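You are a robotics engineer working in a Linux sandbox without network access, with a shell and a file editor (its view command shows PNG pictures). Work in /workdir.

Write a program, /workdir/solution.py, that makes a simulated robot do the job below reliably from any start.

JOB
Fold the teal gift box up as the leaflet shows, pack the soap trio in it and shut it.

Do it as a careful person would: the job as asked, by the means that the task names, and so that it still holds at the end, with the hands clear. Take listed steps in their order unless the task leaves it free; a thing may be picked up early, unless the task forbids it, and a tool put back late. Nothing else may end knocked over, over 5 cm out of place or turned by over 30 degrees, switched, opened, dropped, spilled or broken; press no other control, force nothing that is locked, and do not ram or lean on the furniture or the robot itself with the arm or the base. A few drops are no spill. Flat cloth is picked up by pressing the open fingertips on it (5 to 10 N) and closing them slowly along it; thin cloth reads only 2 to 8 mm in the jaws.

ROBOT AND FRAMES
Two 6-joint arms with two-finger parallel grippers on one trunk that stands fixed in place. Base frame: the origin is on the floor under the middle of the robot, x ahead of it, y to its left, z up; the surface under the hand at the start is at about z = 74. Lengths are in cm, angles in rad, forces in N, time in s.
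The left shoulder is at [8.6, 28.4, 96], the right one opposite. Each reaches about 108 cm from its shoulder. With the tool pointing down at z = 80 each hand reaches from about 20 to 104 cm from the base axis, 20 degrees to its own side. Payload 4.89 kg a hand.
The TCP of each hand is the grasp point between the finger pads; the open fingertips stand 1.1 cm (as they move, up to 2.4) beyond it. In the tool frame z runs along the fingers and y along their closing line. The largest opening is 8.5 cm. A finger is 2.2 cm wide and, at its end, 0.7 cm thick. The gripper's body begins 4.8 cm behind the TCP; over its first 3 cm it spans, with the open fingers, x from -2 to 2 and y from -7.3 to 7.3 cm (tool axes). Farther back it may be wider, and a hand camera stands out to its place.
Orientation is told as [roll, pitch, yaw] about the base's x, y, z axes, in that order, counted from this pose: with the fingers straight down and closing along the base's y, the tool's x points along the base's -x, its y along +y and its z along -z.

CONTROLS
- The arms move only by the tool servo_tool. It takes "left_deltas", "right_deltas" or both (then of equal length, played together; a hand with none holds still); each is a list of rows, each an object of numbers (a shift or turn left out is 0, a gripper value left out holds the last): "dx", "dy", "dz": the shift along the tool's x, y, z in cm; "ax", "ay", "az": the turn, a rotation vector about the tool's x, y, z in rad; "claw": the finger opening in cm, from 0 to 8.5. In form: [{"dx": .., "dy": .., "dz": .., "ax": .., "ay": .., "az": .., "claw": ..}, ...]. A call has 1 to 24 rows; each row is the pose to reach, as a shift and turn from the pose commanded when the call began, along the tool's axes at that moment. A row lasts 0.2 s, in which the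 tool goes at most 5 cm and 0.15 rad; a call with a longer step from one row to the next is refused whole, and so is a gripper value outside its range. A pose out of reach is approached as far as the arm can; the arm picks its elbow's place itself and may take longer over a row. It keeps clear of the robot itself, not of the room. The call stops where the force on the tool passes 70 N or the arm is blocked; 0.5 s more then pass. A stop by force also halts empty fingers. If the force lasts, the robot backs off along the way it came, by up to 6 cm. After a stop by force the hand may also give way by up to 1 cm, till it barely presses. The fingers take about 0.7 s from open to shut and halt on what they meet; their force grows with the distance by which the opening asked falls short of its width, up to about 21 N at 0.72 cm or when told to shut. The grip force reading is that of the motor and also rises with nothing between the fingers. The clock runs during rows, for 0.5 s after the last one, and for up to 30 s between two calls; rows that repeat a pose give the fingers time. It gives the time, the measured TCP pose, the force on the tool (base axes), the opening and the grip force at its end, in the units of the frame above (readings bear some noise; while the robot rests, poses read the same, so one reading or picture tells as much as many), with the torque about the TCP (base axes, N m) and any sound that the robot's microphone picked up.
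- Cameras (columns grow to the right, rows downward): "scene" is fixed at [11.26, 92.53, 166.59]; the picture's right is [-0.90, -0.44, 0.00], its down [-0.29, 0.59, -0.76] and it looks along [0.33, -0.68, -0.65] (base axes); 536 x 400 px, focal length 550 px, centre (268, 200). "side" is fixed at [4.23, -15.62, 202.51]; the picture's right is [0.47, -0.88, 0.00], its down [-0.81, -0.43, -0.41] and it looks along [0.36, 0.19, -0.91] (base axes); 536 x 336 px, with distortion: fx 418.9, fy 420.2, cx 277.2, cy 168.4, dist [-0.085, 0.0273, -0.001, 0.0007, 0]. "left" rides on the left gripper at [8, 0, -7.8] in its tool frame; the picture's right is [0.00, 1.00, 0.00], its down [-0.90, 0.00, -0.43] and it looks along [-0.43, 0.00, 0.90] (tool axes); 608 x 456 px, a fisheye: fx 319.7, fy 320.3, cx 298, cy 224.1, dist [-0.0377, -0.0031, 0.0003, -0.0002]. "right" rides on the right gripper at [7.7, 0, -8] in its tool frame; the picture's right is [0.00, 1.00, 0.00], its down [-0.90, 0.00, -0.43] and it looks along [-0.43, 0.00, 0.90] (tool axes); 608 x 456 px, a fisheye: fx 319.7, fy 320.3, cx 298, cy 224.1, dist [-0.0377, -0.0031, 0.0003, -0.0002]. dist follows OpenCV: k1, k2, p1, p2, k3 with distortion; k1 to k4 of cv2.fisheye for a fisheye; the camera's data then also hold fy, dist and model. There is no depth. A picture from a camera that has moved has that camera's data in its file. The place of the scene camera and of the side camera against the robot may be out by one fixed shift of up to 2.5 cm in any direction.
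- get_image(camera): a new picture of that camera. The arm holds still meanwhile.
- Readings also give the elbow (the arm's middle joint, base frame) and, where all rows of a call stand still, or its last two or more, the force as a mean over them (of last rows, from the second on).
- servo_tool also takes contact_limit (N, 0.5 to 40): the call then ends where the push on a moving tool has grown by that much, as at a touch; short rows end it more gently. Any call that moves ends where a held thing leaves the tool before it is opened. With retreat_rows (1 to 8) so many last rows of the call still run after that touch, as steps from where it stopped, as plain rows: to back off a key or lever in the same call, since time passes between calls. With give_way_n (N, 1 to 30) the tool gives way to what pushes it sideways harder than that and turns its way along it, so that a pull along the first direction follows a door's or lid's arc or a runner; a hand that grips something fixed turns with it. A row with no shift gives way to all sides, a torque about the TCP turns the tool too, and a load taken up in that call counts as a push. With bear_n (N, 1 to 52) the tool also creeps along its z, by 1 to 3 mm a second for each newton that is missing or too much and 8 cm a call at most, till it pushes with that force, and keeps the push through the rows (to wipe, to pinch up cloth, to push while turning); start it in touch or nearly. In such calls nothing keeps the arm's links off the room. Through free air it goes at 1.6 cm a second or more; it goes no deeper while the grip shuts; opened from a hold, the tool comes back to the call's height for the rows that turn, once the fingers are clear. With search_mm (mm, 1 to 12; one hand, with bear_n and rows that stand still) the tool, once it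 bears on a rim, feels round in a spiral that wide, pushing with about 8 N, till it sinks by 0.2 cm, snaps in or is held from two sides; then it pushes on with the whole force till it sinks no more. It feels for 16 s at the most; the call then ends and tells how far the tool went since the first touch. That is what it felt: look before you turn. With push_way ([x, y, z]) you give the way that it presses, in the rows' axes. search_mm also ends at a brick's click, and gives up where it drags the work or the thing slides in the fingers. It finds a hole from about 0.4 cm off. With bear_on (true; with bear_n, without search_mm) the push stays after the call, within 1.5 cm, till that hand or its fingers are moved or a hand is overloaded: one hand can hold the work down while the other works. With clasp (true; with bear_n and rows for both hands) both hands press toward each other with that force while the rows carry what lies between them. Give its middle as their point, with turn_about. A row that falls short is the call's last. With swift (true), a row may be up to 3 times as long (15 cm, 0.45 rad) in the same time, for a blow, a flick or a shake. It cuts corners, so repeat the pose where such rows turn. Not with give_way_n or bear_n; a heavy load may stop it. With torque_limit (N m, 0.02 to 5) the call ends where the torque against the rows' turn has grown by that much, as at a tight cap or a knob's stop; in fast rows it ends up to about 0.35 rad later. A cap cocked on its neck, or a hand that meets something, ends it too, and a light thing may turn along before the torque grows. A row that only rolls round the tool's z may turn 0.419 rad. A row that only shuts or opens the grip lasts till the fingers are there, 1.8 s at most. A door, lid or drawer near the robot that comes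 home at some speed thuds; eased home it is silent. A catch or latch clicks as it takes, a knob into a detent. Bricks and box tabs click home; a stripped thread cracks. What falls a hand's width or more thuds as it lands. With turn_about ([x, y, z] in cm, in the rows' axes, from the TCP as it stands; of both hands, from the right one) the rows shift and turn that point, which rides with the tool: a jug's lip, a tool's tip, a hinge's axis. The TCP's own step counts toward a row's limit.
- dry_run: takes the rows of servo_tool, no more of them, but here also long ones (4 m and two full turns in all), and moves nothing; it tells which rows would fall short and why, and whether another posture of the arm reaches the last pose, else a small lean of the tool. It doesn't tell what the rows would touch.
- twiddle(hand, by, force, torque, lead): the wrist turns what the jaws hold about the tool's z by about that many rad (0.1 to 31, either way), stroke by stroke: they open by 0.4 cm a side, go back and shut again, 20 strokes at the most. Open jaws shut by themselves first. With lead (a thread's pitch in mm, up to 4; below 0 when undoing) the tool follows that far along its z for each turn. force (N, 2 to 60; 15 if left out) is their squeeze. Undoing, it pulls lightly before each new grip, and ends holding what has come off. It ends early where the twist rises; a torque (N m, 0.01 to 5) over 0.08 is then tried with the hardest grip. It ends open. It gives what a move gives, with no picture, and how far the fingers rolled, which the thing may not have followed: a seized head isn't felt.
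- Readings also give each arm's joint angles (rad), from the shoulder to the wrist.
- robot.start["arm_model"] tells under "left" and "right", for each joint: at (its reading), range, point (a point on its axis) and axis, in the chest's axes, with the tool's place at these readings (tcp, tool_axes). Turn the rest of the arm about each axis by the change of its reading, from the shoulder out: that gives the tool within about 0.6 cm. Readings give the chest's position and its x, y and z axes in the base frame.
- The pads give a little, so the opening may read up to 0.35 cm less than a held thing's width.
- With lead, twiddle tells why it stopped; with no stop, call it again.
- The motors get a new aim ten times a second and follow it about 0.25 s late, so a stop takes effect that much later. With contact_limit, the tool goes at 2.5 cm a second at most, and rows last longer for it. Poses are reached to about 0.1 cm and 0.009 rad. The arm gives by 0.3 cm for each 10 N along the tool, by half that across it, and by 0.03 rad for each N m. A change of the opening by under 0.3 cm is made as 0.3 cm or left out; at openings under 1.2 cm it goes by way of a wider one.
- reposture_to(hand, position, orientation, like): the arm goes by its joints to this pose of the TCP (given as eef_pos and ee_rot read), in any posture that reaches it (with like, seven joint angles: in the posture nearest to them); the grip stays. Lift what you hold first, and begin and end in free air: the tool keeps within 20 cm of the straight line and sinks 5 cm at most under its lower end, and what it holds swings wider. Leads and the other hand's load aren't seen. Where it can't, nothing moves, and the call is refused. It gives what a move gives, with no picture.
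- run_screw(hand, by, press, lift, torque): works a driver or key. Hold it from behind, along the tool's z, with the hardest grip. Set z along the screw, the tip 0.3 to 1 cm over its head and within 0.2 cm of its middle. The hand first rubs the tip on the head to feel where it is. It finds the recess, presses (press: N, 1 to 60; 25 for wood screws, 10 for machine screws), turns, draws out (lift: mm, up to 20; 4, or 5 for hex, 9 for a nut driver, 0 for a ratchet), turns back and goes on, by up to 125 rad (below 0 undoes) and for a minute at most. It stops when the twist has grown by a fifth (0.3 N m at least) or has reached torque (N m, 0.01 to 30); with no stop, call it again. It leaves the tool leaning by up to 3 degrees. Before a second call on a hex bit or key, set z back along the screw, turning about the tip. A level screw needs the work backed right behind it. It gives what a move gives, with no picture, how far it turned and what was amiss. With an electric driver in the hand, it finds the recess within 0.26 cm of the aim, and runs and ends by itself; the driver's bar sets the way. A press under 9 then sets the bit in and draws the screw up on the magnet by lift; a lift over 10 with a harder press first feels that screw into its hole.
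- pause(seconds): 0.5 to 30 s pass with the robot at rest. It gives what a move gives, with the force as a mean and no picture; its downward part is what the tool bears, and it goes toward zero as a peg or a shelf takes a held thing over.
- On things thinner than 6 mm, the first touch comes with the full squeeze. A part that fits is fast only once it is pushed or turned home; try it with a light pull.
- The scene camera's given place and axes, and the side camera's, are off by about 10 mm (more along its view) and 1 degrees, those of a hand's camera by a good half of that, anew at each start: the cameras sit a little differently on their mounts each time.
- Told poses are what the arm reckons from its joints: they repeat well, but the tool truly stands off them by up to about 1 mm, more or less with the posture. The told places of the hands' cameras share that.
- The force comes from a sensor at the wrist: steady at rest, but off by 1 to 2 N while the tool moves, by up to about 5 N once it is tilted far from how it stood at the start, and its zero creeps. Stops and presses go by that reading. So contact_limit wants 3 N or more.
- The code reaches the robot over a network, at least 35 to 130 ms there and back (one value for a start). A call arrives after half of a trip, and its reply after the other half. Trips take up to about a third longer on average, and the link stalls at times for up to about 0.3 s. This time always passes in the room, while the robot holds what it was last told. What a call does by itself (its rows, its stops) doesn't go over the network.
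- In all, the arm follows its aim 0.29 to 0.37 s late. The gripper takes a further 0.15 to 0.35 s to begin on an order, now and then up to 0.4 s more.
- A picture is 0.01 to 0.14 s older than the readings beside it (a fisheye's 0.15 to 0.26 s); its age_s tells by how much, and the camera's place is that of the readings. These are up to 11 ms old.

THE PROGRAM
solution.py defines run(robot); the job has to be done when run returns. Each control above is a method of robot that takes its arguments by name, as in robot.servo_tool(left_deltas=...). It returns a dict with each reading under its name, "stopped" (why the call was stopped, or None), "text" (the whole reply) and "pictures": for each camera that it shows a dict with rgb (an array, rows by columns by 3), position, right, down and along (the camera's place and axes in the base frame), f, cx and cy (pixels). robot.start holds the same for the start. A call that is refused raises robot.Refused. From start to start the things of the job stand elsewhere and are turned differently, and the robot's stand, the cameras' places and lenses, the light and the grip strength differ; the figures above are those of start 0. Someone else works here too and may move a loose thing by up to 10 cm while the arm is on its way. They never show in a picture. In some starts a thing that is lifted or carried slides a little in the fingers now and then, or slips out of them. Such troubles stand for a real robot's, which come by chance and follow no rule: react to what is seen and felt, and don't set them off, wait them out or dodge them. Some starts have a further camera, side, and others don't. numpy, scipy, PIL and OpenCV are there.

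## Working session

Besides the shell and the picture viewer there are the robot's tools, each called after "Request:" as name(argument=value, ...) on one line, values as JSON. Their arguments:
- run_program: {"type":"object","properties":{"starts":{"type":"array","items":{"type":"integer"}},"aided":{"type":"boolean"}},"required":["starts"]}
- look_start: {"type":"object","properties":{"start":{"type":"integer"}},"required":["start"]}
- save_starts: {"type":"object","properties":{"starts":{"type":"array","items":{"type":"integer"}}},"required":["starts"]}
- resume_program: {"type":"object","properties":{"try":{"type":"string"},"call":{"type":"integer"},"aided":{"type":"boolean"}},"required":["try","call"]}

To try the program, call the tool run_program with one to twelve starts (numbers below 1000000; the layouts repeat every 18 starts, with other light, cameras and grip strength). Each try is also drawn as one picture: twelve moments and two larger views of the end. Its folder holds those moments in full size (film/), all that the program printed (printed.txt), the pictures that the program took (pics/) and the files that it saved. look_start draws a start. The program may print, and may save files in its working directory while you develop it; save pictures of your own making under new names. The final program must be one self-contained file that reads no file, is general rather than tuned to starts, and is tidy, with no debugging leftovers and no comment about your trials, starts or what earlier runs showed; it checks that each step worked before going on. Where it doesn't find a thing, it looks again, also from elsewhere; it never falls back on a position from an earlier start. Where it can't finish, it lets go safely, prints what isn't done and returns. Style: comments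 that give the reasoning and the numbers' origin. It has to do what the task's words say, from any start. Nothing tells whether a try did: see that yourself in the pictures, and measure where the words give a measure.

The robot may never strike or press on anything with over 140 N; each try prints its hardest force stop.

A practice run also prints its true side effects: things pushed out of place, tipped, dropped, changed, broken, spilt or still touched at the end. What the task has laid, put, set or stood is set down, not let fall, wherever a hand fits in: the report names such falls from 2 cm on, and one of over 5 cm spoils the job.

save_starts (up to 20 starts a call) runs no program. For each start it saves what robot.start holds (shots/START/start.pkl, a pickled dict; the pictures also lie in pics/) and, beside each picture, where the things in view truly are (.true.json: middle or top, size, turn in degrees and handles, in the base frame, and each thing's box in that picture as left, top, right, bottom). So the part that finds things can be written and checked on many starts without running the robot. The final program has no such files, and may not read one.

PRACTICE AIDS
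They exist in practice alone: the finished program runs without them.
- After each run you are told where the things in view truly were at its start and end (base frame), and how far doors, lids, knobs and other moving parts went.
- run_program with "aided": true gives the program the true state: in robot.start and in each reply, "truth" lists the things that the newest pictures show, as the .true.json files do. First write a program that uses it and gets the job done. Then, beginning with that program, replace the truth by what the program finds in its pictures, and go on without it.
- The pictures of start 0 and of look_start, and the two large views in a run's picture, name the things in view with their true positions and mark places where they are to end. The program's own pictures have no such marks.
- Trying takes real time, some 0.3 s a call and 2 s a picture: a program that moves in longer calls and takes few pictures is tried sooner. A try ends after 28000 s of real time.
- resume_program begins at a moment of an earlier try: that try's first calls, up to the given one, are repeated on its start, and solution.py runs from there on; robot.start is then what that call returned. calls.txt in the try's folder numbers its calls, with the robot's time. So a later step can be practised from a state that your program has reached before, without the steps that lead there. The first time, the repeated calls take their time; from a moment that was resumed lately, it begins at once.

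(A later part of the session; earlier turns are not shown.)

View /workdir/v/a.png

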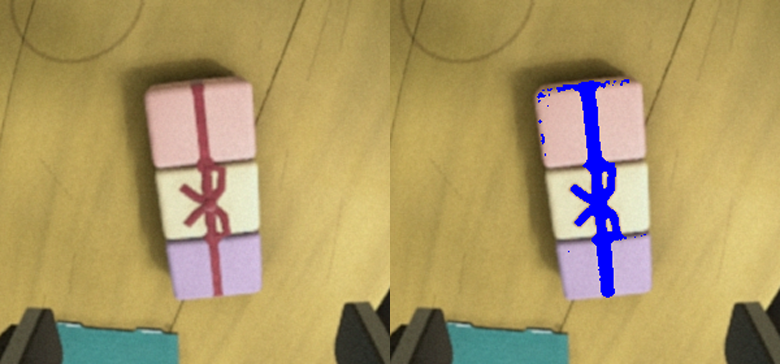

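```bash
cd /workdir && wc -l src/*.py && cat src/a_head.py src/b_model.py
```

```text
   49 src/a_head.py
  111 src/b_model.py
  254 src/c_see.py
  190 src/d_arms.py
   84 src/dev.py
  385 src/e_moves.py
  429 src/f_job.py
   11 src/g_run.py
 1513 total
"""Fold the teal mailer box as its leaflet shows, pack the soap trio and shut the lid.

The box is followed with the two hand cameras: a hinged model of the blank is fitted to the teal
edges in their pictures, which gives its place and the angle of every crease. Each step of the
leaflet starts from such a look, is judged by the next one and is repeated if it fell short.

Card springs back to a little over half of the angle it was bent to, so every crease is bent far
beyond square and held there for some seconds, while the other hand pins the box to the table.

Lengths are in cm, angles in degrees, forces in N. The box frame has its origin on the table under
the middle of the box's floor, u to the right, v toward the lid and z up.
"""
import collections
import contextlib
import math
import re

import cv2
import numpy as np
from scipy.optimize import least_squares, minimize
from scipy.spatial.transform import Rotation

HANDS = ('left', 'right')
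SIDE = {'left': -1, 'right': 1}
OTHER = {'left': 'right', 'right': 'left'}
U, V, Z = np.eye(3)
TABLE = 74.0    # height of the table top, as the task gives it


class Setback(Exception):
    """A step went wrong in a way that a fresh look and another attempt may mend."""


def vec(*values):
    return np.array(values, float)


def cos_sin(angle):
    return math.cos(math.radians(angle)), math.sin(math.radians(angle))


def turn(axis, angle):
    return cv2.Rodrigues(np.asarray(axis, float) * math.radians(angle))[0]


def wrap(angle, period=360):
    return (angle + period / 2) % period - period / 2


# ---------------------------------------------------------------------------------------------
# The things. All sizes are measured from rectified pictures of the flat blank and of the soap.

CARD = 0.28                 # thickness; the creases turn about the card's mid-plane
WALL = 5.3                  # height of a wall, from crease to edge
FRONT_V, BACK_V, LID_V, TUCK_V, END_V = -5.63, 5.65, 10.95, 21.92, 26.55
EAR_U, OUTER_U, TOP_U, INNER_U, END_U, WING_U = 8.99, 9.32, 14.62, 15.31, 20.42, 8.19
SOAP = vec(12.6, 5.4, 2.8)


def both_sides(half):
    return half + [(-u, v) for u, v in reversed(half)]


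def panel_table():
    """name: (parent, a point of the crease, its axis, the outline in the flat blank)."""
    notch = [(1.05 * cos_sin(a)[0], FRONT_V - WALL + 1.05 * cos_sin(a)[1]) for a in (70, 35, 0)]
    panels = {
        'floor': (None, None, None, both_sides([(OUTER_U, FRONT_V), (OUTER_U, BACK_V)])),
        'front': ('floor', (0, FRONT_V), -U,
                  both_sides(notch + [(EAR_U, FRONT_V - WALL), (EAR_U, FRONT_V)])),
        'back': ('floor', (0, BACK_V), U, both_sides([(EAR_U, BACK_V), (EAR_U, LID_V)])),
        'lid': ('back', (0, LID_V), U, both_sides([(WING_U, LID_V), (WING_U, TUCK_V)])),
        'tuck': ('lid', (0, TUCK_V), U,
                 both_sides([(7.73, TUCK_V), (7.73, 24.6), (7.2, 25.9), (5.85, END_V)])),
    }
    ear = [(EAR_U, 5.85), (13.6, 5.85), (14.17, 6.4), (14.17, 9.12), (11.6, 10.57), (EAR_U, 10.7)]
    wing = [(WING_U, 11.3), (9.35, 11.63), (10.7, 12.8), (12.6, 15.7), (12.6, 19.8), (WING_U, 21.3)]

    def strip(u0, u1, v0, v1):
        return [(u0, -v0), (u1, -v1), (u1, v1), (u0, v0)]

    for hand, s in SIDE.items():
        for name, parent, outline in (
                ('front ear', 'front', [(u, -v) for u, v in ear]),
                ('back ear', 'back', ear),
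                ('wing', 'lid', wing),
                ('outer', 'floor', strip(OUTER_U, TOP_U, 5.77, 5.77)),
                ('top', f'{hand} outer', strip(TOP_U, INNER_U, 5.35, 5.35)),
                ('inner', f'{hand} top', strip(INNER_U, END_U, 5.35, 5.1))):
            outline = [(s * u, v) for u, v in outline]
            panels[f'{hand} {name}'] = (parent, (outline[0][0], 0), -s * V, outline)
    return panels


PANELS = panel_table()
NAMES = list(PANELS)


class Blank:
    """Sample points of the flat blank, in its mid-plane, each with the number of its panel."""
    PER_CM, CORNER = 20, vec(-22, -12)      # scale and corner of the map of panel numbers

    def __init__(self):
        self.map = np.full((40 * self.PER_CM, 44 * self.PER_CM), 255, np.uint8)
        rim, outward, owner = [], [], []
        for k, name in enumerate(NAMES):
            outline = np.array(PANELS[name][3], float)
            cv2.fillPoly(self.map, [np.int32(np.round((outline - self.CORNER) * self.PER_CM))], k)
            sense = np.sign(cv2.contourArea(np.float32(outline), oriented=True))
            for a, b in zip(outline, np.roll(outline, -1, 0)):
                length = np.linalg.norm(b - a)
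                count = round(length / 0.7)
                rim += [a + (b - a) * (i + 0.5) / count for i in range(count)]
                outward += [sense * vec(b[1] - a[1], a[0] - b[0], 0) / length] * count
                owner += [k] * count
        self.rim = np.column_stack([rim, np.full(len(rim), CARD / 2)])
        self.outward, self.rim_panel = np.array(outward), np.array(owner)
        # A rim point with no card beside it lies on a cut edge, which is brown; the rest on creases.
        self.cut = self.panel_at(self.rim + 0.12 * self.outward) == 255
        grid = np.mgrid[-20:21:2, -10:27:2, :1].reshape(3, -1).T + CARD / 2 * Z
        self.inside = grid[self.panel_at(grid) < 255]
        self.inside_panel = self.panel_at(self.inside)

    def panel_at(self, points):
        cell = np.round((points[..., :2] - self.CORNER) * self.PER_CM).clip(0, 9999).astype(int)
        height, width = self.map.shape
        return self.map[cell[..., 1].clip(0, height - 1), cell[..., 0].clip(0, width - 1)]


BLANK = Blank()


def fold(state):
    """Rotations and shifts that take each panel from the flat blank to the base frame.

    A state holds the box's x, y and yaw (the direction of u) and each crease's angle."""
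    R, t = [turn(Z, state['yaw'])], [vec(state['x'], state['y'], TABLE)]
    for name in NAMES[1:]:
        parent, point, axis, _ = PANELS[name]
        k, point, bend = NAMES.index(parent), vec(*point, CARD / 2), turn(axis, state[name])
        R.append(R[k] @ bend)
        t.append(t[k] + R[k] @ (point - bend @ point))
    return np.array(R), np.array(t)


def placed(folded, panels, points):
    R, t = folded
    return np.einsum('nij,nj->ni', R[panels], points) + t[panels]


def first_hit(folded, eye, points):
    """Where the line of sight to each point first meets card: 1 is at the point, inf nowhere."""
    R, t = folded
    origin = np.einsum('kji,kj->ki', R, eye - t)[:, None]
    ray = (points - eye) @ R
    along = (CARD / 2 - origin[..., 2]) / (ray[..., 2] + 1e-9)
    on_card = BLANK.panel_at(origin + along[..., None] * ray) == np.arange(len(R))[:, None]
    return np.where(on_card & (along > 0), along, np.inf).min(0)
```

```bash
cd /workdir && cat src/c_see.py
```

```text
# ---------------------------------------------------------------------------------------------
# Seeing

TEAL = 0.15     # less than half of the card's share of green, see View


def sample(image, pixels):
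    pixels = np.float32(pixels)
    flat = pixels.reshape(-1, 2)
    rows = np.resize(flat, (len(flat) // 1000 + 1, 1000, 2))    # remap takes no very long rows
    values = cv2.remap(image, rows, None, cv2.INTER_LINEAR)
    return values.ravel()[:len(flat)].reshape(pixels.shape[:-1])


class View:
    """A picture of a hand camera, sorted by colour. mount is that camera's error of place."""

    def __init__(self, hand, picture, mount):
        self.hand, self.picture, self.mount = hand, picture, mount
        self.told_axes = np.column_stack([picture[k] for k in ('right', 'down', 'along')])
        r, g, b = cv2.split(cv2.GaussianBlur(np.float32(picture['rgb']), (0, 0), 0.7))
        warm = (r - b > 0.3 * r + 8) & (g > b + 0.3 * (r - b)) & (r > 0.9 * g)
        # Green beyond a mix of red and blue. The mix is chosen so that the wood comes out as zero,
        # like grey, black and brown; teal then lies far above zero and the soap's pink far below.
        mix = np.median((g - b)[warm] / (r - b)[warm]) if warm.mean() > 0.02 else 0.7
        self.green = g - mix * r - (1 - mix) * b
        self.share = self.green / (np.maximum(r, g) + 12)
        self.teal, self.pink = self.share > TEAL, self.share < -0.13
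        self.wood = warm & (abs(self.share) < 0.1)
        self.vote = np.float32(self.teal) - self.wood
        # Nothing can be told beyond the fisheye's circle, nor behind the hand's own shut fingers,
        # which are whatever is neither card nor wood in a wedge at the foot of the picture.
        row, column = np.indices(g.shape)
        row, column = row - picture['cy'], abs(column - picture['cx'])
        wedge = (row > 25) & ((column < 85) | (row > 70 + 0.5 * column))
        fingers = cv2.morphologyEx(np.uint8(wedge & ~self.teal & ~self.wood), cv2.MORPH_OPEN,
                                   np.ones((9, 9)))
        self.clear = np.float32((cv2.dilate(fingers, np.ones((9, 9))) == 0)
                                & (np.hypot(row, column) < 315))

    @property
    def eye(self):
        return self.picture['position'] + self.told_axes @ self.mount[:3]

    def project(self, points):
        p = self.picture
        seen = (points - self.eye) @ self.told_axes @ turn(self.mount[3:], 1)
        radius = np.hypot(seen[..., 0], seen[..., 1]) + 1e-9
        angle = np.arctan2(radius, seen[..., 2]).clip(0, 1.5)
        scale = angle * np.polyval([*reversed(p['dist']), 1], angle ** 2) / radius
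        return seen[..., :2] * scale[..., None] * (p['f'], p['fy']) + (p['cx'], p['cy'])


class Edges:
    """The rim points of the model at which a view should show teal ending."""

    def __init__(self, view, state):
        folded, eye, panel = fold(state), view.eye, BLANK.rim_panel
        middle = placed(folded, panel, BLANK.rim)
        outward = np.einsum('nij,nj->ni', folded[0][panel], BLANK.outward)
        distance = np.linalg.norm(eye - middle, axis=1)
        sight = (eye - middle) / distance[:, None]
        facing = (sight * folded[0][panel, :, 2]).sum(1)
        side = np.where(facing < 0, -1, 1)[:, None]
        normal = side * folded[0][panel, :, 2]      # of the face that the camera sees
        # That face's teal ends against the background, or at a brown cut edge that is turned to
        # the camera. Where more card lies behind such an edge, its teal ends at the edge's far side.
        near, far = middle + CARD / 2 * normal, middle - CARD / 2 * normal
        in_sight = first_hit(folded, eye, near - 0.2 * outward) > 1 - 0.1 / distance
        beyond = outward - (outward * sight).sum(1)[:, None] * sight
        beyond /= np.linalg.norm(beyond, axis=1)[:, None] + 1e-9
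        behind = first_hit(folded, eye, middle + 0.45 * beyond)
        brown = BLANK.cut & ((sight * outward).sum(1) > 0.4)
        use = np.concatenate([in_sight & (np.isinf(behind) | brown) & (abs(facing) > 0.12),
                              in_sight & brown & np.isfinite(behind) & (behind > 1)])
        points = np.vstack([near, far])[use]
        away = np.vstack([beyond, -beyond])[use]
        pixels = view.project(points)
        tangent = view.project(points + 0.1 * np.tile(np.cross(normal, outward), (2, 1))[use]) - pixels
        across = tangent[:, ::-1] * (1, -1) / (np.linalg.norm(tangent, axis=1)[:, None] + 1e-9)
        across *= np.sign((across * (view.project(points + 0.1 * away) - pixels)).sum(1))[:, None]
        clear = sample(view.clear, pixels + 4 * across) * sample(view.clear, pixels - 4 * across) > 0.9
        self.view, self.pixels, self.across = view, pixels[clear], across[clear]
        self.panel = np.tile(panel, 2)[use][clear]
        self.rim = np.vstack([BLANK.rim + side * CARD / 2 * Z, BLANK.rim - side * CARD / 2 * Z])[use][clear]

    def find(self, reach):
        """Looks for the end of teal within reach pixels of each point; gives where it was found."""
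        steps = np.arange(-reach - 2, reach + 2.25, 0.5)
        line = self.pixels[:, None] + steps[:, None] * self.across[:, None]
        green, share = sample(self.view.green, line), sample(self.view.share, line)
        # A shadow's edge darkens the teal, but leaves its share of the colour as it is.
        inner, outer = share[:, :-8], np.minimum(share[:, 8:], share[:, 6:-2])
        slope = ((inner > TEAL) & (outer < 0.6 * inner)) * (green[:, 3:-5] - green[:, 5:-3]).clip(0)
        steps = steps[4:-4]
        best = np.argmax(slope / (1 + (steps / reach) ** 2), axis=1)
        near = (abs(steps - steps[best, None]) <= 1) * (green[:, 3:-5] - green[:, 5:-3]).clip(1e-3) ** 2
        self.offset = (near * steps).sum(1) / near.sum(1)
        self.found = slope.any(1)
        return self.found

    def misfit(self, folded):
        shift = self.view.project(placed(folded, self.panel, self.rim)) - self.pixels
        return ((shift * self.across).sum(1) - self.offset)[self.found]


POSE = ('x', 'y', 'yaw')


def refine(views, state, free=(), reaches=(8, 4, 2, 2), mounts=()):
    """Fits the pose, the free creases and the given camera mounts to the edges in the views."""
    keys, state = POSE + tuple(free), dict(state)
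    start = np.concatenate([[state[k] for k in keys], np.zeros(6 * len(mounts))])
    values = np.concatenate([start[:len(keys)], *mounts])
    # What each number may be off by; the task gives about 0.6 cm and 0.6 degrees for the mounts.
    spread = np.array([3, 3, 6] + [5] * len(free) + [0.6] * 6 * len(mounts))

    def adopt(values):
        state.update(zip(keys, values))
        for mount, part in zip(mounts, values[len(keys):].reshape(-1, 6)):
            mount[:] = part

    def misfit(values):
        adopt(values)
        folded = fold(state)
        return np.concatenate([e.misfit(folded) for e in edges] + [(values - start) / spread / 2])

    for reach in reaches:
        edges = [Edges(view, state) for view in views]
        for e in edges:
            e.find(reach)
        values = least_squares(misfit, values, loss='cauchy', f_scale=reach / 4, x_scale=spread,
                               max_nfev=8).x
        adopt(values)
    return state


def agreement(views, state):
    """The share of the model's edges that the pictures bear out within two pixels."""
    found = np.concatenate([Edges(view, state).find(2) for view in views])
    return found.sum() / (len(found) + 5)


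def search(views, state, span, swing):
    """The pose within span cm and swing degrees that lays the most of the model on teal."""
    shape = placed(fold({**state, 'x': 0, 'y': 0, 'yaw': 0}), BLANK.inside_panel, BLANK.inside)
    best = vec(*[state[k] for k in POSE])
    for span, swing, step in ((span, swing, 2.0), (2, 8, 0.5)):
        offsets = np.arange(-span, span + 0.1, step)
        places = np.array([(best[0] + dx, best[1] + dy, 0) for dx in offsets for dy in offsets])
        # Only places are tried that have no bare wood under the middle of the floor.
        middle = sum(sample(v.vote, v.project(places + TABLE * Z)) for v in views)
        places = places[middle >= min(0.5, middle.max())]
        trials = []
        for yaw in best[2] + np.arange(-swing, swing + 0.1, 4 * step):
            points = places[:, None] + shape @ turn(Z, yaw).T
            votes = sum(sample(v.vote, v.project(points)).sum(1) for v in views)
            top = votes >= votes.max() - 0.5
            trials.append((votes.max(), *places[top, :2].mean(0), yaw))
        trials = np.array(trials)
        best = trials[trials[:, 0] >= trials[:, 0].max() - 0.5][0, 1:]
    return {**state, **dict(zip(POSE, best))}


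def evidence(views, state):
    """Edges of the model that the pictures show, less most of those that they do not."""
    found = np.concatenate([Edges(view, state).find(2) for view in views])
    return found.sum() - 0.7 * (~found).sum()


# The angles at which a crease can come to rest: at most 0.6 of the 180 degrees it can be bent to.
RESTS = {'front': (0, 105), 'back': (0, 105), 'ear': (-40, 113), 'lid': (-48, 93), 'tuck': (-24, 113),
         'wing': (-12, 113)}


def estimate(views, state, expected, loose):
    """The box's state after a step. The creases that the step was to bend are tried at all angles."""
    free = [name for name in NAMES if name in loose]
    guesses = [{**state, **expected}, state][:1 + bool(expected)]
    fits = [refine(views, guess, free) for guess in guesses]
    if max(agreement(views, fit) for fit in fits) < 0.8:    # it may have been moved, by up to 10 cm
        fits += [refine(views, search(views, guess, 14, 40), free, (16, 8, 4, 2)) for guess in guesses]
    best = max(fits, key=lambda fit: evidence(views, fit))
    for _ in range(2):
        before = dict(best)
        for name in [name for name in NAMES if name in expected and name.split()[-1] in RESTS]:
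            trials = [best] + [{**best, name: angle} for angle in np.arange(*RESTS[name.split()[-1]], 4.0)]
            scores = [evidence(views, trial) + 3 * (trial is best) for trial in trials]
            best = trials[np.argmax(scores)]
        if best == before:
            break
        best = refine(views, best, free, (4, 2, 2))
    return best


def soap_corners(x, y, yaw, z=TABLE):
    corners = np.array([(a, b, c) for a in (-0.5, 0.5) for b in (-0.5, 0.5) for c in (0, 1)])
    return (corners * SOAP) @ turn(Z, yaw).T + (x, y, z)


def find_soap(view, z=TABLE):
    """The soap trio, lying at height z, as (x, y, yaw, overlap with its outline), or None."""
    # The ribbon joins the pink and the lilac bar to one patch; its hull is the trio's outline.
    pink = cv2.morphologyEx(np.uint8(view.pink), cv2.MORPH_CLOSE, np.ones((5, 5)))
    patches = cv2.findContours(pink, cv2.RETR_EXTERNAL, cv2.CHAIN_APPROX_NONE)[0]
    grid = np.mgrid[-60:61, -70:71, :1].reshape(3, -1).T + vec(*view.eye[:2], z + SOAP[2] / 2)
    grid_pixels = np.float32(view.project(grid))
    best = None
    for patch in sorted(patches, key=cv2.contourArea)[-3:]:
        hull = np.float32(cv2.convexHull(patch))
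        mask = cv2.fillConvexPoly(np.zeros(pink.shape, np.float32), np.int32(hull), 1)
        covered = grid[sample(mask, grid_pixels) > 0.5, :2]
        if not 30 < len(covered) < 250:     # square cm; the trio's top has 68
            continue
        axis = np.linalg.eigh(np.cov(covered.T))[1][:, 1]
        guess = vec(*covered.mean(0), math.degrees(math.atan2(axis[1], axis[0])))

        def mismatch(pose):
            corners = soap_corners(*pose, z)
            corners += 0.06 * (corners.mean(0) - corners)       # the bars' edges are rounded
            points = np.linspace(corners[:4], corners[4:], 5).reshape(-1, 3)
            outline = cv2.convexHull(np.float32(view.project(points)))
            common = cv2.intersectConvexConvex(outline, hull)[0]
            return -common / (cv2.contourArea(outline) + cv2.contourArea(hull) - common)

        simplex = guess + np.vstack([np.zeros(3), np.diag([0.7, 0.7, 5])])
        fit = minimize(mismatch, guess, method='Nelder-Mead',
                       options={'initial_simplex': simplex, 'xatol': 0.02, 'fatol': 1e-3})
        if -fit.fun > (best[3] if best else 0.55):
            best = (*fit.x, -fit.fun)
    return best


def table_span(views, state, soap, y):
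    """From where to where in x the table is bare across the lid's width about y.

    It begins at the table's front edge and ends at the leaflet's foot."""
    xs = np.arange(5, 130, 0.5)
    grid = np.stack(np.broadcast_arrays(xs, y + np.arange(-10, 11, 2.0)[:, None], TABLE), -1)
    bare = sum(sample(np.float32(v.wood), v.project(grid)) for v in views) > 0.5
    folded = fold(state)
    for view in views:      # what the box covers or hides counts as table
        hidden = np.isfinite(first_hit(folded, view.eye, grid.reshape(-1, 3) + 0.1 * Z))
        bare |= hidden.reshape(bare.shape) & (view is views[0])
    if soap:
        bare |= np.hypot(grid[..., 0] - soap[0], grid[..., 1] - soap[1]) < 8
    # Gaps under 2.5 cm are grain, slots and shadows.
    bare = cv2.morphologyEx(np.uint8(bare), cv2.MORPH_CLOSE, np.ones((1, 5))) > 0
    middle = np.searchsorted(xs, state['x'] + 4)
    near = [xs[:middle][~row[:middle]].max(initial=xs[0]) for row in bare]
    far = [xs[middle:][~row[middle:]].min(initial=xs[-1]) for row in bare]
    return np.median(near), np.percentile(far, 20)
```

```bash
cd /workdir && cat src/d_arms.py src/e_moves.py
```

```text
# ---------------------------------------------------------------------------------------------
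# Moving. A way is (TCP position, tool axes, opening); the last two may be left out. Ways are
# written for the right hand, and the left hand plays their mirror image, so +u is the own side.

DOWN = np.column_stack([-V, -U, -Z])    # fingers down, closing along u, camera toward the front
ACROSS = turn(Z, 90) @ DOWN             # fingers down, closing along v, camera to the own side
HALF_FINGER = 1.1                       # half a finger's width
GIVE = vec(0.015, 0.015, 0.03)          # cm by which the arm yields per N, in tool axes


def lean(camera, angle, toward):
    """The tool leaning by an angle. Directions count from the front (0) to the own side (90)."""
    c, s = cos_sin(toward)
    return turn(vec(c, s, 0), angle) @ turn(Z, camera) @ DOWN


def tip_length(opening):
    """How far the fingertips stand beyond the TCP: the links swing on a 5.7 cm radius."""
    return math.sqrt(5.7 ** 2 - (opening / 2 - 0.7) ** 2) - 3.297


def tips_at(point, R, opening=0):
    """The way that puts the middle between the fingertips at a point."""
    return vec(*point) - R[:, 2] * tip_length(opening), R, opening


def tip_corners(R, opening=0):
    """The fingertips' corners, from the TCP: the pad's edge, its back and the end of the bevel."""
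    return np.array([(x, s * (opening / 2 + y), tip_length(opening) - z)
                     for x in (-HALF_FINGER, HALF_FINGER) for s in (-1, 1)
                     for y, z in ((0, 0), (0.4, 0.03), (1.2, 0.76))]) @ R.T


def foremost(R, direction, opening=0):
    """The spot of the fingertips that first meets a surface lying in that direction."""
    corners = tip_corners(R, opening)
    depth = corners @ direction
    return corners[depth > depth.max() - 0.02].mean(0)


HOME = (vec(22, -3, 23), lean(0, 12, 90), 0)    # clear of the upright lid, with the box in view
FLAT_VIEW = (vec(20, -1, 14), lean(90, 50, 90), 0)


class Hand:
    def __init__(self, rig, name):
        self.rig, self.name = rig, name
        self.tare()

    def read(self, key):
        return self.rig.reply[f'{self.name}_{key}']

    def measured(self):
        tool = Rotation.from_euler('xyz', self.read('ee_rot')).as_matrix() @ np.diag([-1, 1, -1])
        return vec(*self.read('eef_pos')), tool

    def tare(self):
        """In free air: zeroes the force and takes the measured pose as the commanded one."""
        self.zero, self.commanded = vec(*self.read('contact_force')), self.measured()

    def resync(self):
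        """After a call that chose its own end: the commanded pose lies ahead by the arm's give."""
        p, R = self.measured()
        self.commanded = p - R @ (GIVE * ((self.read('contact_force') - self.zero) @ R)), R

    @property
    def axes(self):
        return self.rig.axes * (SIDE[self.name], 1, 1)

    def to_base(self, p, R):
        return self.rig.origin + self.axes @ p, self.axes @ R * (1, SIDE[self.name], 1)

    def to_own(self, p, R):
        return (p - self.rig.origin) @ self.axes, self.axes.T @ R * (1, SIDE[self.name], 1)

    @property
    def aim(self):
        return self.to_own(*self.commanded)

    @property
    def position(self):
        return self.to_own(*self.measured())[0]

    @property
    def force(self):
        return (self.read('contact_force') - self.zero) @ self.axes

    def rows(self, ways, step, swing):
        """Cuts ways into rows of at most step cm and swing rad, as (position, axes, opening)."""
        (p0, R0), rows = self.aim, []
        for way in ways:
            p, R, opening = (*way, None, None)[:3]
            p, R = vec(*p), R0 if R is None else R
            spin = Rotation.from_matrix(R @ R0.T).as_rotvec()
            count = math.ceil(max(np.linalg.norm(p - p0) / step, np.linalg.norm(spin) / swing, 0.1))
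            rows += [(p0 + (p - p0) * f, cv2.Rodrigues(spin * f)[0] @ R0, opening)
                     for f in np.arange(1, count + 1) / count]
            p0, R0 = p, R
        return rows

    def go(self, *ways, **options):
        return self.rig.move({self: ways}, **options)

    def travel(self, *ways):
        """A quick move that ends in free air."""
        self.go(*ways, step=4)
        self.tare()

    def shift(self, offset, opening=None):
        p, R = self.aim
        return p + offset, R, opening

    def open(self, opening):
        self.go(*[self.shift(0, opening)] * 4)      # 0.8 s of rows, for the fingers to get there

    def bear(self, ways, force):
        """Presses down through the ways and keeps the push while the other hand works."""
        reading = np.clip(force + self.zero[2], 1, 52)
        self.go(*ways, bear_n=float(reading), bear_on=True,
                push_way=(-Z @ self.aim[1] * (1, SIDE[self.name], 1)).tolist())


class Rig:
    """The two hands, and the frame in which their ways are given."""

    def __init__(self, robot):
        self.robot, self.reply, self.clicks = robot, robot.start, 0
        self.set_frame(0, 0, -90)
        self.hands = {name: Hand(self, name) for name in HANDS}

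    def set_frame(self, x, y, yaw):
        self.origin, self.axes = vec(x, y, TABLE), turn(Z, yaw)

    def call(self, control, **arguments):
        reply = getattr(self.robot, control)(**arguments)
        self.reply = {**self.reply, **reply}
        self.clicks += ' '.join(re.findall(r'^heard.*', reply['text'], re.M)).count('click')
        return reply

    def wait(self, seconds):
        self.call('pause', seconds=seconds)

    def move(self, ways, step=3.0, swing=0.14, **options):
        """Plays each hand's ways, together. Gives True if a touch (contact_limit) ended them."""
        rows = {hand: hand.rows(ways[hand], step, swing) for hand in ways}
        for _ in range(100):
            count = min(24, max(map(len, rows.values())))
            if count == 0:
                break
            deltas, goal = {}, {}
            for hand in rows:
                part = rows[hand][:count] or [hand.shift(0)]
                part += part[-1:] * (count - len(part))
                deltas[f'{hand.name}_deltas'] = [self.delta(hand, *row) for row in part]
                goal[hand] = hand.to_base(*part[-1][:2])
            stopped = self.call('servo_tool', **deltas, **options)['stopped']
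            for hand in rows:
                if stopped or 'bear_n' in options:
                    hand.resync()
                else:
                    hand.commanded = goal[hand]
            if stopped and 'left the tool' in stopped:
                # Card that slides off a fingertip ends a call, too. The move goes on from there;
                # who carries something checks the opening afterwards.
                done = int(re.search(r'row (\d+)', stopped).group(1)) - 1
                rows = {h: h.rows(r[done:], 1.01 * step, 1.01 * swing) for h, r in rows.items()}
            elif stopped and 'contact_limit' in options and 'changed' in stopped:
                return True
            elif stopped:
                raise Setback(stopped)
            else:
                rows = {hand: rest[count:] for hand, rest in rows.items()}
        for hand in ways:
            if np.linalg.norm(hand.measured()[0] - hand.commanded[0]) > 2.5:
                raise Setback(f'the {hand.name} arm fell short of its pose')
        return False

    @staticmethod
    def delta(hand, p, R, opening):
        (p, R), (p0, R0) = hand.to_base(p, R), hand.commanded
        values = [*(p - p0) @ R0, *Rotation.from_matrix(R0.T @ R).as_rotvec()]
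        row = dict(zip(('dx', 'dy', 'dz', 'ax', 'ay', 'az'), map(float, values)))
        return row if opening is None else {**row, 'claw': float(opening)}

    def travel(self, ways):
        self.move(ways, step=4)
        for hand in ways:
            hand.tare()


# ---------------------------------------------------------------------------------------------
# The handgrips. All ways are in the box frame and follow from the blank's measures above.

def pin(hand, spot, R, force, opening=0, brace=0):
    """Presses the fingertips on flat card, so that friction holds the box against the folding.

    Once they bear, they are shifted by brace, which preloads the box against a push to come."""
    p = vec(*spot, CARD) - foremost(R, -Z, opening)
    hand.travel((p + 7 * Z, R, opening))
    if hand.go((p + 0.6 * Z, R), (p + 0.6 * Z, R), step=1, contact_limit=6):
        raise Setback('something is in the way of the holding hand')
    hand.tare()
    p += 0.05 * Z
    hand.go((p, R), step=0.3)
    hand.bear([(p, R)] * 3 + [(p + brace, R)] * 2, force)


def pin_side_flap(hand):
    """Holds the box by its still flat inner wall, well away from the ears and the lid."""
    pin(hand, (17.9, 0), lean(90, 20, 90), 40, opening=6)


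def unpin(hand, height=8):
    hand.go(hand.shift(height * Z), step=2)
    hand.tare()


def jaws(u, z, opening, inward=0, told=None, v=-1.2):
    """Jaws closing along u with their tips' middle at (u, v, z), the tool leaning inward."""
    p, R, _ = tips_at((u, v, z), turn(V, -inward) @ DOWN, opening)
    return p, R, opening if told is None else told


WALL_U = 8.975      # the middle of a finished side wall, which is three cards (1 cm) thick


def hold_wall(hand, force, v, z):
    """Takes a finished side wall between the fingers and presses it on the table."""
    hand.travel(jaws(15, 14, 3, v=v - 2), jaws(WALL_U, 9, 3, v=v))
    if hand.go(jaws(WALL_U, z, 3, v=v), step=1, contact_limit=5):
        raise Setback('the fingers did not get astride the side wall')
    hand.tare()
    hand.go(*[jaws(WALL_U, z, 1, told=0, v=v)] * 4)
    hand.bear([jaws(WALL_U, z - 0.35, 1, told=0, v=v)] * 5, force)


def leave_wall(hand):
    p, R = hand.position, hand.aim[1]
    hand.go(*[(p, R)] * 2, *[(p, R, 3)] * 3, ((*p[:2], 10), R), ((20, -5, 18), R, 0))
    hand.tare()


def scoop(hand, edge, inward, force, length, R):
    """Raises a flat flap by its cut edge, as with a fingernail; gives where that edge was.

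    No finger gets under 2.8 mm card. So its upright side is pressed against the edge until the
    friction there outweighs the crease, and then goes up along the edge's arc about the crease."""
    toe = foremost(R, -Z) + HALF_FINGER * inward
    edge, table = vec(*edge, 0), None
    for _ in range(3):
        p = edge - 0.8 * inward - toe
        hand.go((p + 6 * Z, R, 0))
        hand.tare()
        if hand.go((p + 0.5 * Z, R), (p + 0.5 * Z, R), step=1, contact_limit=6):
            raise Setback('something is in the way of the scooping finger')
        hand.tare()
        if table is None:
            if not hand.go((p - 0.5 * Z, R), step=0.1, contact_limit=3):
                raise Setback('no table beside the edge')
            table = hand.position[2]
        p[2] = table - 0.12     # a few N on the table, so that the finger cannot ride up the edge
        hand.go((p, R), (p + 0.7 * inward, R), step=0.3)
        p += 0.7 * inward
        for _ in range(8):
            push = -hand.force @ inward - 0.4 * max(hand.force[2], 0)   # less the table's friction
            if push > force - 2:
                break
            p += inward * np.clip((force - push) * 0.025, 0.06, 0.35)
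            hand.go((p, R))
        touched = hand.position + toe
        p[2] = table
        hand.go(*[(p + length * ((1 - cos_sin(a)[0]) * inward + cos_sin(a)[1] * Z)
                   + min(0.1, 0.008 * a) * inward, R) for a in range(4, 45, 4)], step=0.5)
        if -hand.force @ inward > 2:    # the flap now leans on the finger
            return touched
        hand.go(hand.shift(2 * Z))
        force += 3
    raise Setback('the flap would not come up')


def press_front_wall(hand, top, seconds, crease=FRONT_V):
    """Presses the raised front wall on to the angle top, with a fingertip beside its notch."""
    R = lean(0, 20, 90)     # leaning away from the holder
    toe = foremost(R, -Z) + HALF_FINGER * V

    def at(angle):
        # A wall that still leans outward meets the finger with its edge, 0.6 cm before the tip.
        c, s = cos_sin(angle)
        radius, early = np.interp(angle, (70, 125), (3.2, 4.2)), np.interp(angle, (70, 90), (0.6, 0))
        return vec(2.7, crease - early - radius * c - 0.14 * s, 0.14 + radius * s - 0.14 * c) - toe, R

    ways = [at(angle) for angle in np.linspace(70, top, 9)]
    hand.go(*ways, step=0.7)
    hand.rig.wait(seconds)
    hand.go(*ways[-2::-1], ((4, -12, 7), R), ((16, -10, 14), R), step=1.5)


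def raise_front_wall(worker, holder, top):
    # The holder's rubber pads, not its finger backs, must bear on the floor: they grip better.
    pin(holder, (0, 4), lean(100, 35, 100), 45, brace=-0.3 * V)
    worker.rig.confirm(worker)
    worker.travel(((10, -13, 10), DOWN, 0))
    edge = scoop(worker, (2.7, FRONT_V - WALL), V, 20, WALL, DOWN)
    press_front_wall(worker, top, 10, edge[1] + WALL)
    unpin(holder)


def raise_tuck(worker, holder):
    """Stands the tuck flap up: it is the only handle by which the lid can be lifted."""
    pin(holder, (1, 16), lean(80, 35, 80), 45)
    worker.rig.confirm(worker)
    worker.travel(((16, 22, 14), DOWN, 0))
    crease = scoop(worker, (2, END_V), -V, 20, END_V - TUCK_V, DOWN)[1] - (END_V - TUCK_V)
    worker.go(*[tips_at((2, crease + v + HALF_FINGER, 3.1), DOWN) for v in (1.8, -1.3)], step=0.7)
    worker.rig.wait(3)
    worker.go(((2, crease + 5, 7), DOWN), ((14, 22, 14), DOWN))
    unpin(holder, 9)


def behind_back_wall(angle, R, above=0.0):
    """The way that has the fingertip on the back wall's outside, the wall being at an angle."""
    c, s = cos_sin(angle)
    spot = vec(3, BACK_V + 4.3 * c + 0.14 * s, 0.14 + 4.3 * s - 0.14 * c + above)
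    return spot - foremost(R, -Z), R, 0


def press_back_wall(hand, top, seconds):
    """Presses the raised back wall on to the angle top. The tool leans clear of the lid."""
    R = lean(135, 42, 145)
    ways = [behind_back_wall(angle, R) for angle in np.linspace(60, top, 9)]
    p = ways[0][0] + 2 * V
    hand.travel((p + (17, 0, 8), R, 0), (p + (17, 4, 2), R), (p + 4 * V, R))
    hand.go(*ways, step=0.7)
    hand.rig.wait(seconds)
    hand.travel(*ways[::-2], (p + 4 * V, R), (p + (17, 4, 2), R), (p + (17, 0, 8), R))


def raise_back_wall(worker, holder, top):
    """Swings lid and back wall up by the tuck flap, then presses the wall on from behind."""
    rig, crease = worker.rig, vec(0, BACK_V, 0.14)

    def handle(angle, pull=0.25):
        # The tuck's crease moves on its arc, pulled a little outward to keep the lid straight.
        c, s = cos_sin(angle)
        R = turn(U, max(0, angle - 85) / 2) @ ACROSS
        return crease + (TUCK_V - BACK_V + pull) * vec(0, c, s) - 2.96 * R[:, 2], R

    def behind(angle, above=0.0):
        return behind_back_wall(angle, lean(90, 28, 135), above)

    pin(holder, (3, -2), lean(0, 35, 80), 35)
    rig.confirm(worker)
    grip = vec(0, TUCK_V, 3.1)
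    worker.travel((grip + (0, 0.4, 9), ACROSS, 8.5))
    if worker.go((grip + 0.4 * V, ACROSS), step=1, contact_limit=6):
        raise Setback('the fingers did not get astride the tuck flap')
    worker.go((grip + 0.2 * V, ACROSS, 6), (grip + 0.1 * V, ACROSS, 4), (grip, ACROSS, 2),
              *[(grip, ACROSS, 0)] * 3)
    worker.go(*[handle(a) for a in range(5, 86, 5)], step=1.5)
    rig.wait(3)
    # Near 50 degrees the crease is slack, so the holder can change over to the side flap, out of
    # the lid's way.
    worker.go(*[handle(a, 0.1) for a in range(75, 44, -10)])
    unpin(holder, 7)
    holder.travel(((15, -2, 10),))
    pin_side_flap(holder)
    worker.go(*[handle(a) for a in range(50, 131, 5)], handle(135, 0), step=1.5)
    # Pulling farther would only bend the lid's crease. The wall itself is pressed from here on.
    unpin(holder, 6)
    holder.travel(((18, 6, 13), behind(0)[1], 0), (behind(135)[0] + (6, 5, 8),), behind(135, 1.5))
    holder.go(behind(133), step=0.5)
    for angle in np.linspace(140, top, 3):
        rig.move({holder: [behind(angle + 0.7 * (angle - 138))], worker: [handle(angle - 3, 0.1)]},
                 step=4.9)
    rig.wait(10)
    rig.move({holder: [behind(135)], worker: [handle(135, 0.1)]}, step=4.9)
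    holder.travel(behind(135, 2), (behind(135)[0] + (8, 6, 9),), ((24, 4, 16),))
    worker.go(*[handle(a, 0.1) for a in range(130, 89, -10)])
    worker.open(8.5)
    worker.travel(worker.shift(7 * Z), worker.shift(vec(20, 0, 7)))


def bend_ear(hand, end, top):
    """Sweeps a fingertip round an ear's upright crease; end is -1 at the front, 1 at the back."""
    ways = []
    for angle in (-50, -20, 10, 40, 70, 100, 130, top):
        c, s = cos_sin(angle)
        along, outside = vec(c, -end * s, 0), vec(s, end * c, 0)
        # At the back the tool leans away from the upright lid and its wing.
        toward = np.interp(angle, (0, 90, 170), (120, 75, 0))
        R = DOWN if end < 0 else lean(toward, np.interp(angle, (0, 90, 170), (42, 35, 25)), toward)
        radius = np.interp(angle, (0, 60, 120), (3.9, 3.6, 3.4))
        finger = HALF_FINGER * abs(R[:, 0] @ outside) + 1.2 * abs(R[:, 1] @ outside) + CARD / 2
        ways.append(tips_at(vec(EAR_U, 5.7 * end, 1.6) + radius * along + finger * outside, R))
    p, R, _ = ways[0]
    hand.travel((p - 9 * R[:, 2] + (2, 2 * end, 0), R, 0), (p + 0.7 * end * V, R))
    hand.go(*ways, step=1.2)
    hand.rig.wait(3)
    p, R, _ = ways[-1]
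    p = p - (1.5, 2.2 * end, 0)
    hand.travel((p, R), (p - 8 * R[:, 2], R), (p - 8 * R[:, 2] + (13, 0, 1), R))


def outer_tip(u, z, opening, inward=0, told=None):
    """Like jaws, but with the outer finger's tip at (u, z)."""
    c, s = cos_sin(inward)
    return jaws(u - opening / 2 * c, z - opening / 2 * s, opening, inward, told)


def go_gently(hand, ways, step, what):
    """Goes the ways one by one, and gives up where the card pushes back harder than it should."""
    for way in ways:
        hand.go(way, step=step)
        if np.linalg.norm(hand.force) > 45:
            raise Setback(f'{what} jammed')


def crease_side_flap(hand, flat):
    """Raises a side flap and breaks in the crease of its narrow top strip."""
    hand.travel(((24, 0, 14), ACROSS, 0))
    if flat:
        # The edge is felt more exactly than it is seen, and the top strip is only 0.7 cm wide.
        edge = scoop(hand, (END_U, -0.3), -U, 14, 5.4, ACROSS)
        hand.rig.origin += hand.axes @ U * (edge[0] - END_U + 0.15)
    else:
        hand.travel(*[tips_at((END_U + 3, -1.5, z), ACROSS) for z in (8, 0.6)])

    def on_outer_wall(angle):
        c, s = cos_sin(angle)
        return jaws(OUTER_U + 4.1 * c - 0.14 * s + 1.1, 0.2 + 4.1 * s + 0.14 * c, 2.2)

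    def lifted(angle):
        c, s = cos_sin(angle)
        return jaws(OUTER_U - 0.1 + WALL * c, 0.6 + WALL * s, 0.3, 15, 0)

    # Pushing the flap over bends its three creases by chance shares.
    hand.go(*[tips_at((u + HALF_FINGER, -1.5, z), ACROSS)
              for u, z in ((17.2, 3.6), (15.3, 5.9), (13, 7.7), (10, 8.4), (7.5, 8))], step=1)
    hand.travel(*[tips_at((u, -1.5, z), ACROSS) for u, z in ((13.1, 10), (15.1, 13))],
                jaws(13.8, 12.5, 7))
    # The top strip needs a bend of its own. The jaws take the flap between them, lay the outer
    # wall back on the table, and the outer finger rolls the strip up round the inner one.
    hand.go(jaws(13.8, 5.5, 7), jaws(13.4, 5, 2.2), *map(on_outer_wall, (50, 35, 20, 8)),
            outer_tip(15.5, 0.15, 2.2), step=1)
    go_gently(hand, [outer_tip(14.95, 0.1, 2.2), outer_tip(14.85, 0.33, 2.2, 6),
                     outer_tip(14.6, 0.58, 2.2, 13), *[jaws(13.85, 0.4, 0.3, 13, 0)] * 2],
              0.15, 'the top strip')
    # The strip is bent far enough when the TCP has come to 13.6; stiffer card takes a harder push.
    for _ in range(3):
        short = hand.position[0] - 13.6
        if short < 0.1 or hand.force[0] > 32:
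            break
        hand.go(hand.shift(short * vec(-1.5, 0, 0.7)), step=0.15)
    hand.rig.wait(5)
    hand.go(lifted(15), lifted(30), step=1)
    hand.open(4)
    hand.travel(hand.shift(-3 * hand.aim[1][:, 2]), jaws(14, 10.5, 4))


def close_side_wall(hand):
    """Stands a creased side flap up, rolls it over the ears and presses its two tabs home."""
    hand.rig.clicks = 0
    hand.travel(jaws(21, 10, 5, -20), outer_tip(22, 3, 5, -35))
    # The leaning open jaws form a V: one finger stands the wall up, the other turns the inner
    # wall down, and then they close on both.
    hand.go(*[outer_tip(u, z, 5, -35) for u, z in ((16, 3.2), (13, 3.5), (11, 3.7), (9.5, 3.8))], step=0.8)
    go_gently(hand, [outer_tip(9.5, *way) for way in (
        (3.8, 4.7, -17), (3.6, 4.4), (2, 3.6), (1.6, 2.7), (1.6, 1.7), (1.6, 0.95, 0, 0))],
        0.8, 'the inner wall')
    # Sliding down, the inner pad drags the inner wall with it while it holds the tabs over their slots.
    hand.go(hand.shift(-1.1 * Z), step=0.2)
    hand.go((hand.position, hand.aim[1]))
    hand.open(3)
    hand.travel(hand.shift(6 * Z))
    for v in (-1.2, 2, -3):
        hand.travel(jaws(8.8, 7.5, 0, v=v))
        hand.go(jaws(8.8, 5.8, 0, v=v), step=0.8)
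        hand.go(jaws(8.8, 4.9, 0, v=v), step=0.15)      # 0.7 cm into the wall's top: about 20 N
        hand.travel(jaws(8.8, 9, 0, v=v))
        if hand.rig.clicks >= 2:
            break


def on_lid(lid, u, along, inside=0.0):
    """A point by the lid, which stands at an angle (0 upright, 90 shut) on the back wall."""
    c, s = cos_sin(lid)
    return vec(u, BACK_V - along * s - inside * c, WALL + 0.14 + along * c - inside * s)


LID = TUCK_V - LID_V


def open_lid(hand, top):
    """Bends the lid back, so that the gripper fits over the floor with the soap."""
    def at(lid, clear=0.0):
        return tips_at(on_lid(lid, 5, 12.5, 0.14) - (1.2 + clear) * V, DOWN)

    hand.travel(((9, -1, 20), DOWN, 0), at(0, 2))
    hand.go(*map(at, np.linspace(0, top, 6)), step=1.5)
    hand.rig.wait(3)
    hand.travel(at(top / 2, 1), at(top / 2, 4), ((22, 0, 22), DOWN))


def bend_tuck(hand, lid, tuck, top):
    """Grips the tuck flap from above and turns it about its crease, the lid leaning back."""
    def at(lid, tuck, opening=0):
        c, s = cos_sin(tuck)
        return tips_at(on_lid(lid, 2, LID + 1.2 * c, 1.2 * s), turn(U, lid + tuck) @ ACROSS, opening)

    def path(*corners):
        return [at(*p) for a, b in zip(corners, corners[1:]) for p in np.linspace(a, b, 7)[1:]]

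    tuck = max(tuck, -lid)      # the jaws come straight down, and stand the flap up as they shut
    p, R, _ = at(lid, tuck, 7)
    hand.travel((p - 7 * R[:, 2], R, 7), (p, R))
    hand.go(at(lid, tuck, 3), *[at(lid, tuck)] * 4)
    hand.go(*path((lid, tuck), (-45, max(tuck, 40)), (-48, 80), (-48, top)), step=1.5)
    hand.rig.wait(5)
    # The lid is left about upright, where its wings can be reached from the sides.
    hand.go(*path((-48, top), (-10, 80)), at(12, 62), at(-5, 70), step=1.5)
    hand.go(*[at(-5, 70, 5)] * 3)
    hand.travel(hand.shift(-7 * hand.aim[1][:, 2]), ((16, 0, 26), ACROSS))


def bend_wing(hand, lid, gap):
    """Sweeps a wing from behind round its crease, till it is gap cm from the lid's inside."""
    R = turn(U, lid) @ lean(0, 60, 90)
    ways = [tips_at(on_lid(lid, u, 5.3, inside), R) for u, inside in (
        (16, -4), (11.4, -3.5), (11.4, -1), (10.9, 2), (8.3, 3.8), (5.9, 3.5), (5.1, 2), (5, gap))]
    hand.travel((ways[0][0] - 6 * R[:, 2] + 4 * Z, R, 0), *ways[:2])
    hand.go(*ways[2:], step=1.2)
    hand.rig.wait(5)
    p = tips_at(on_lid(lid, 5, 5.3, 6.7), R)[0]
    hand.travel((p, R), (p - 10 * R[:, 2], R))


def shut_lid(hand, lid):
    """Takes lid and tuck between the open jaws, bends the tuck in and carries both home."""
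    def at(lid, tuck, tilt=0.0, wider=0.0, from_tuck=False, sink=0.0):
        # One fingertip lies on the lid and one on the tuck, each 2.8 cm from their crease.
        c, s = cos_sin(tuck)
        back = on_lid(lid, 0, LID - 2.8, -0.14)
        front = on_lid(lid, 0, LID + 2.8 * c + 0.14 * s, 2.8 * s - 0.14 * c)
        line = back - front
        opening = np.linalg.norm(line) + wider
        pitch = turn(U, math.degrees(math.atan2(line[2], line[1])) + tilt)
        half = pitch @ V * opening / 2
        return tips_at((front + half if from_tuck else back - half) - sink * Z, pitch @ ACROSS, opening)

    p, R, opening = at(lid, 60, 20, from_tuck=True)
    hand.travel((p + (8, 0, 8), ACROSS, opening), (p + (0, 2, 5), R), (p + (0, 0.7, 2), R))
    # At 112 degrees the tuck's edge passes inside the front wall as the lid comes down.
    for way in ((p, R), at(lid + 7, 85, 8, from_tuck=True, sink=0.15),
                at(lid + 10, 100, sink=0.15), at(lid + 13, 112, sink=0.15)):
        hand.go(way, step=1)
    if hand.go(*[at(a, 112, sink=0.15) for a in (15, 25, 35, 45, 53, 60, 66, 72) if a > lid + 13],
               step=0.5, contact_limit=20):
        raise Setback('the lid caught on a wall')
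    # The front finger swings clear of the front wall, and the other presses the lid home.
    hand.go(at(75, 105, -20, 0.6), at(78, 105, -40, 2),
            *[at(a, 105, 37.5 - a, 2) for a in (82, 86, 89, 91, 93)], step=0.5)
    hand.rig.wait(6)
    hand.go(hand.shift(0.5 * Z), hand.shift(2 * Z), step=0.5)
    hand.travel(hand.shift(8 * Z))




def press_lid(hand):
    """Presses home a lid whose tuck flap is already within the front wall."""
    hand.travel(tips_at((8, -3, 17), ACROSS), tips_at((0, -3, 13), ACROSS))
    hand.go(tips_at((0, -3, WALL - 0.2), ACROSS), step=0.4, contact_limit=15)
    hand.rig.wait(6)
    hand.go(hand.shift(2 * Z), step=0.5)
    hand.travel(hand.shift(8 * Z))
```

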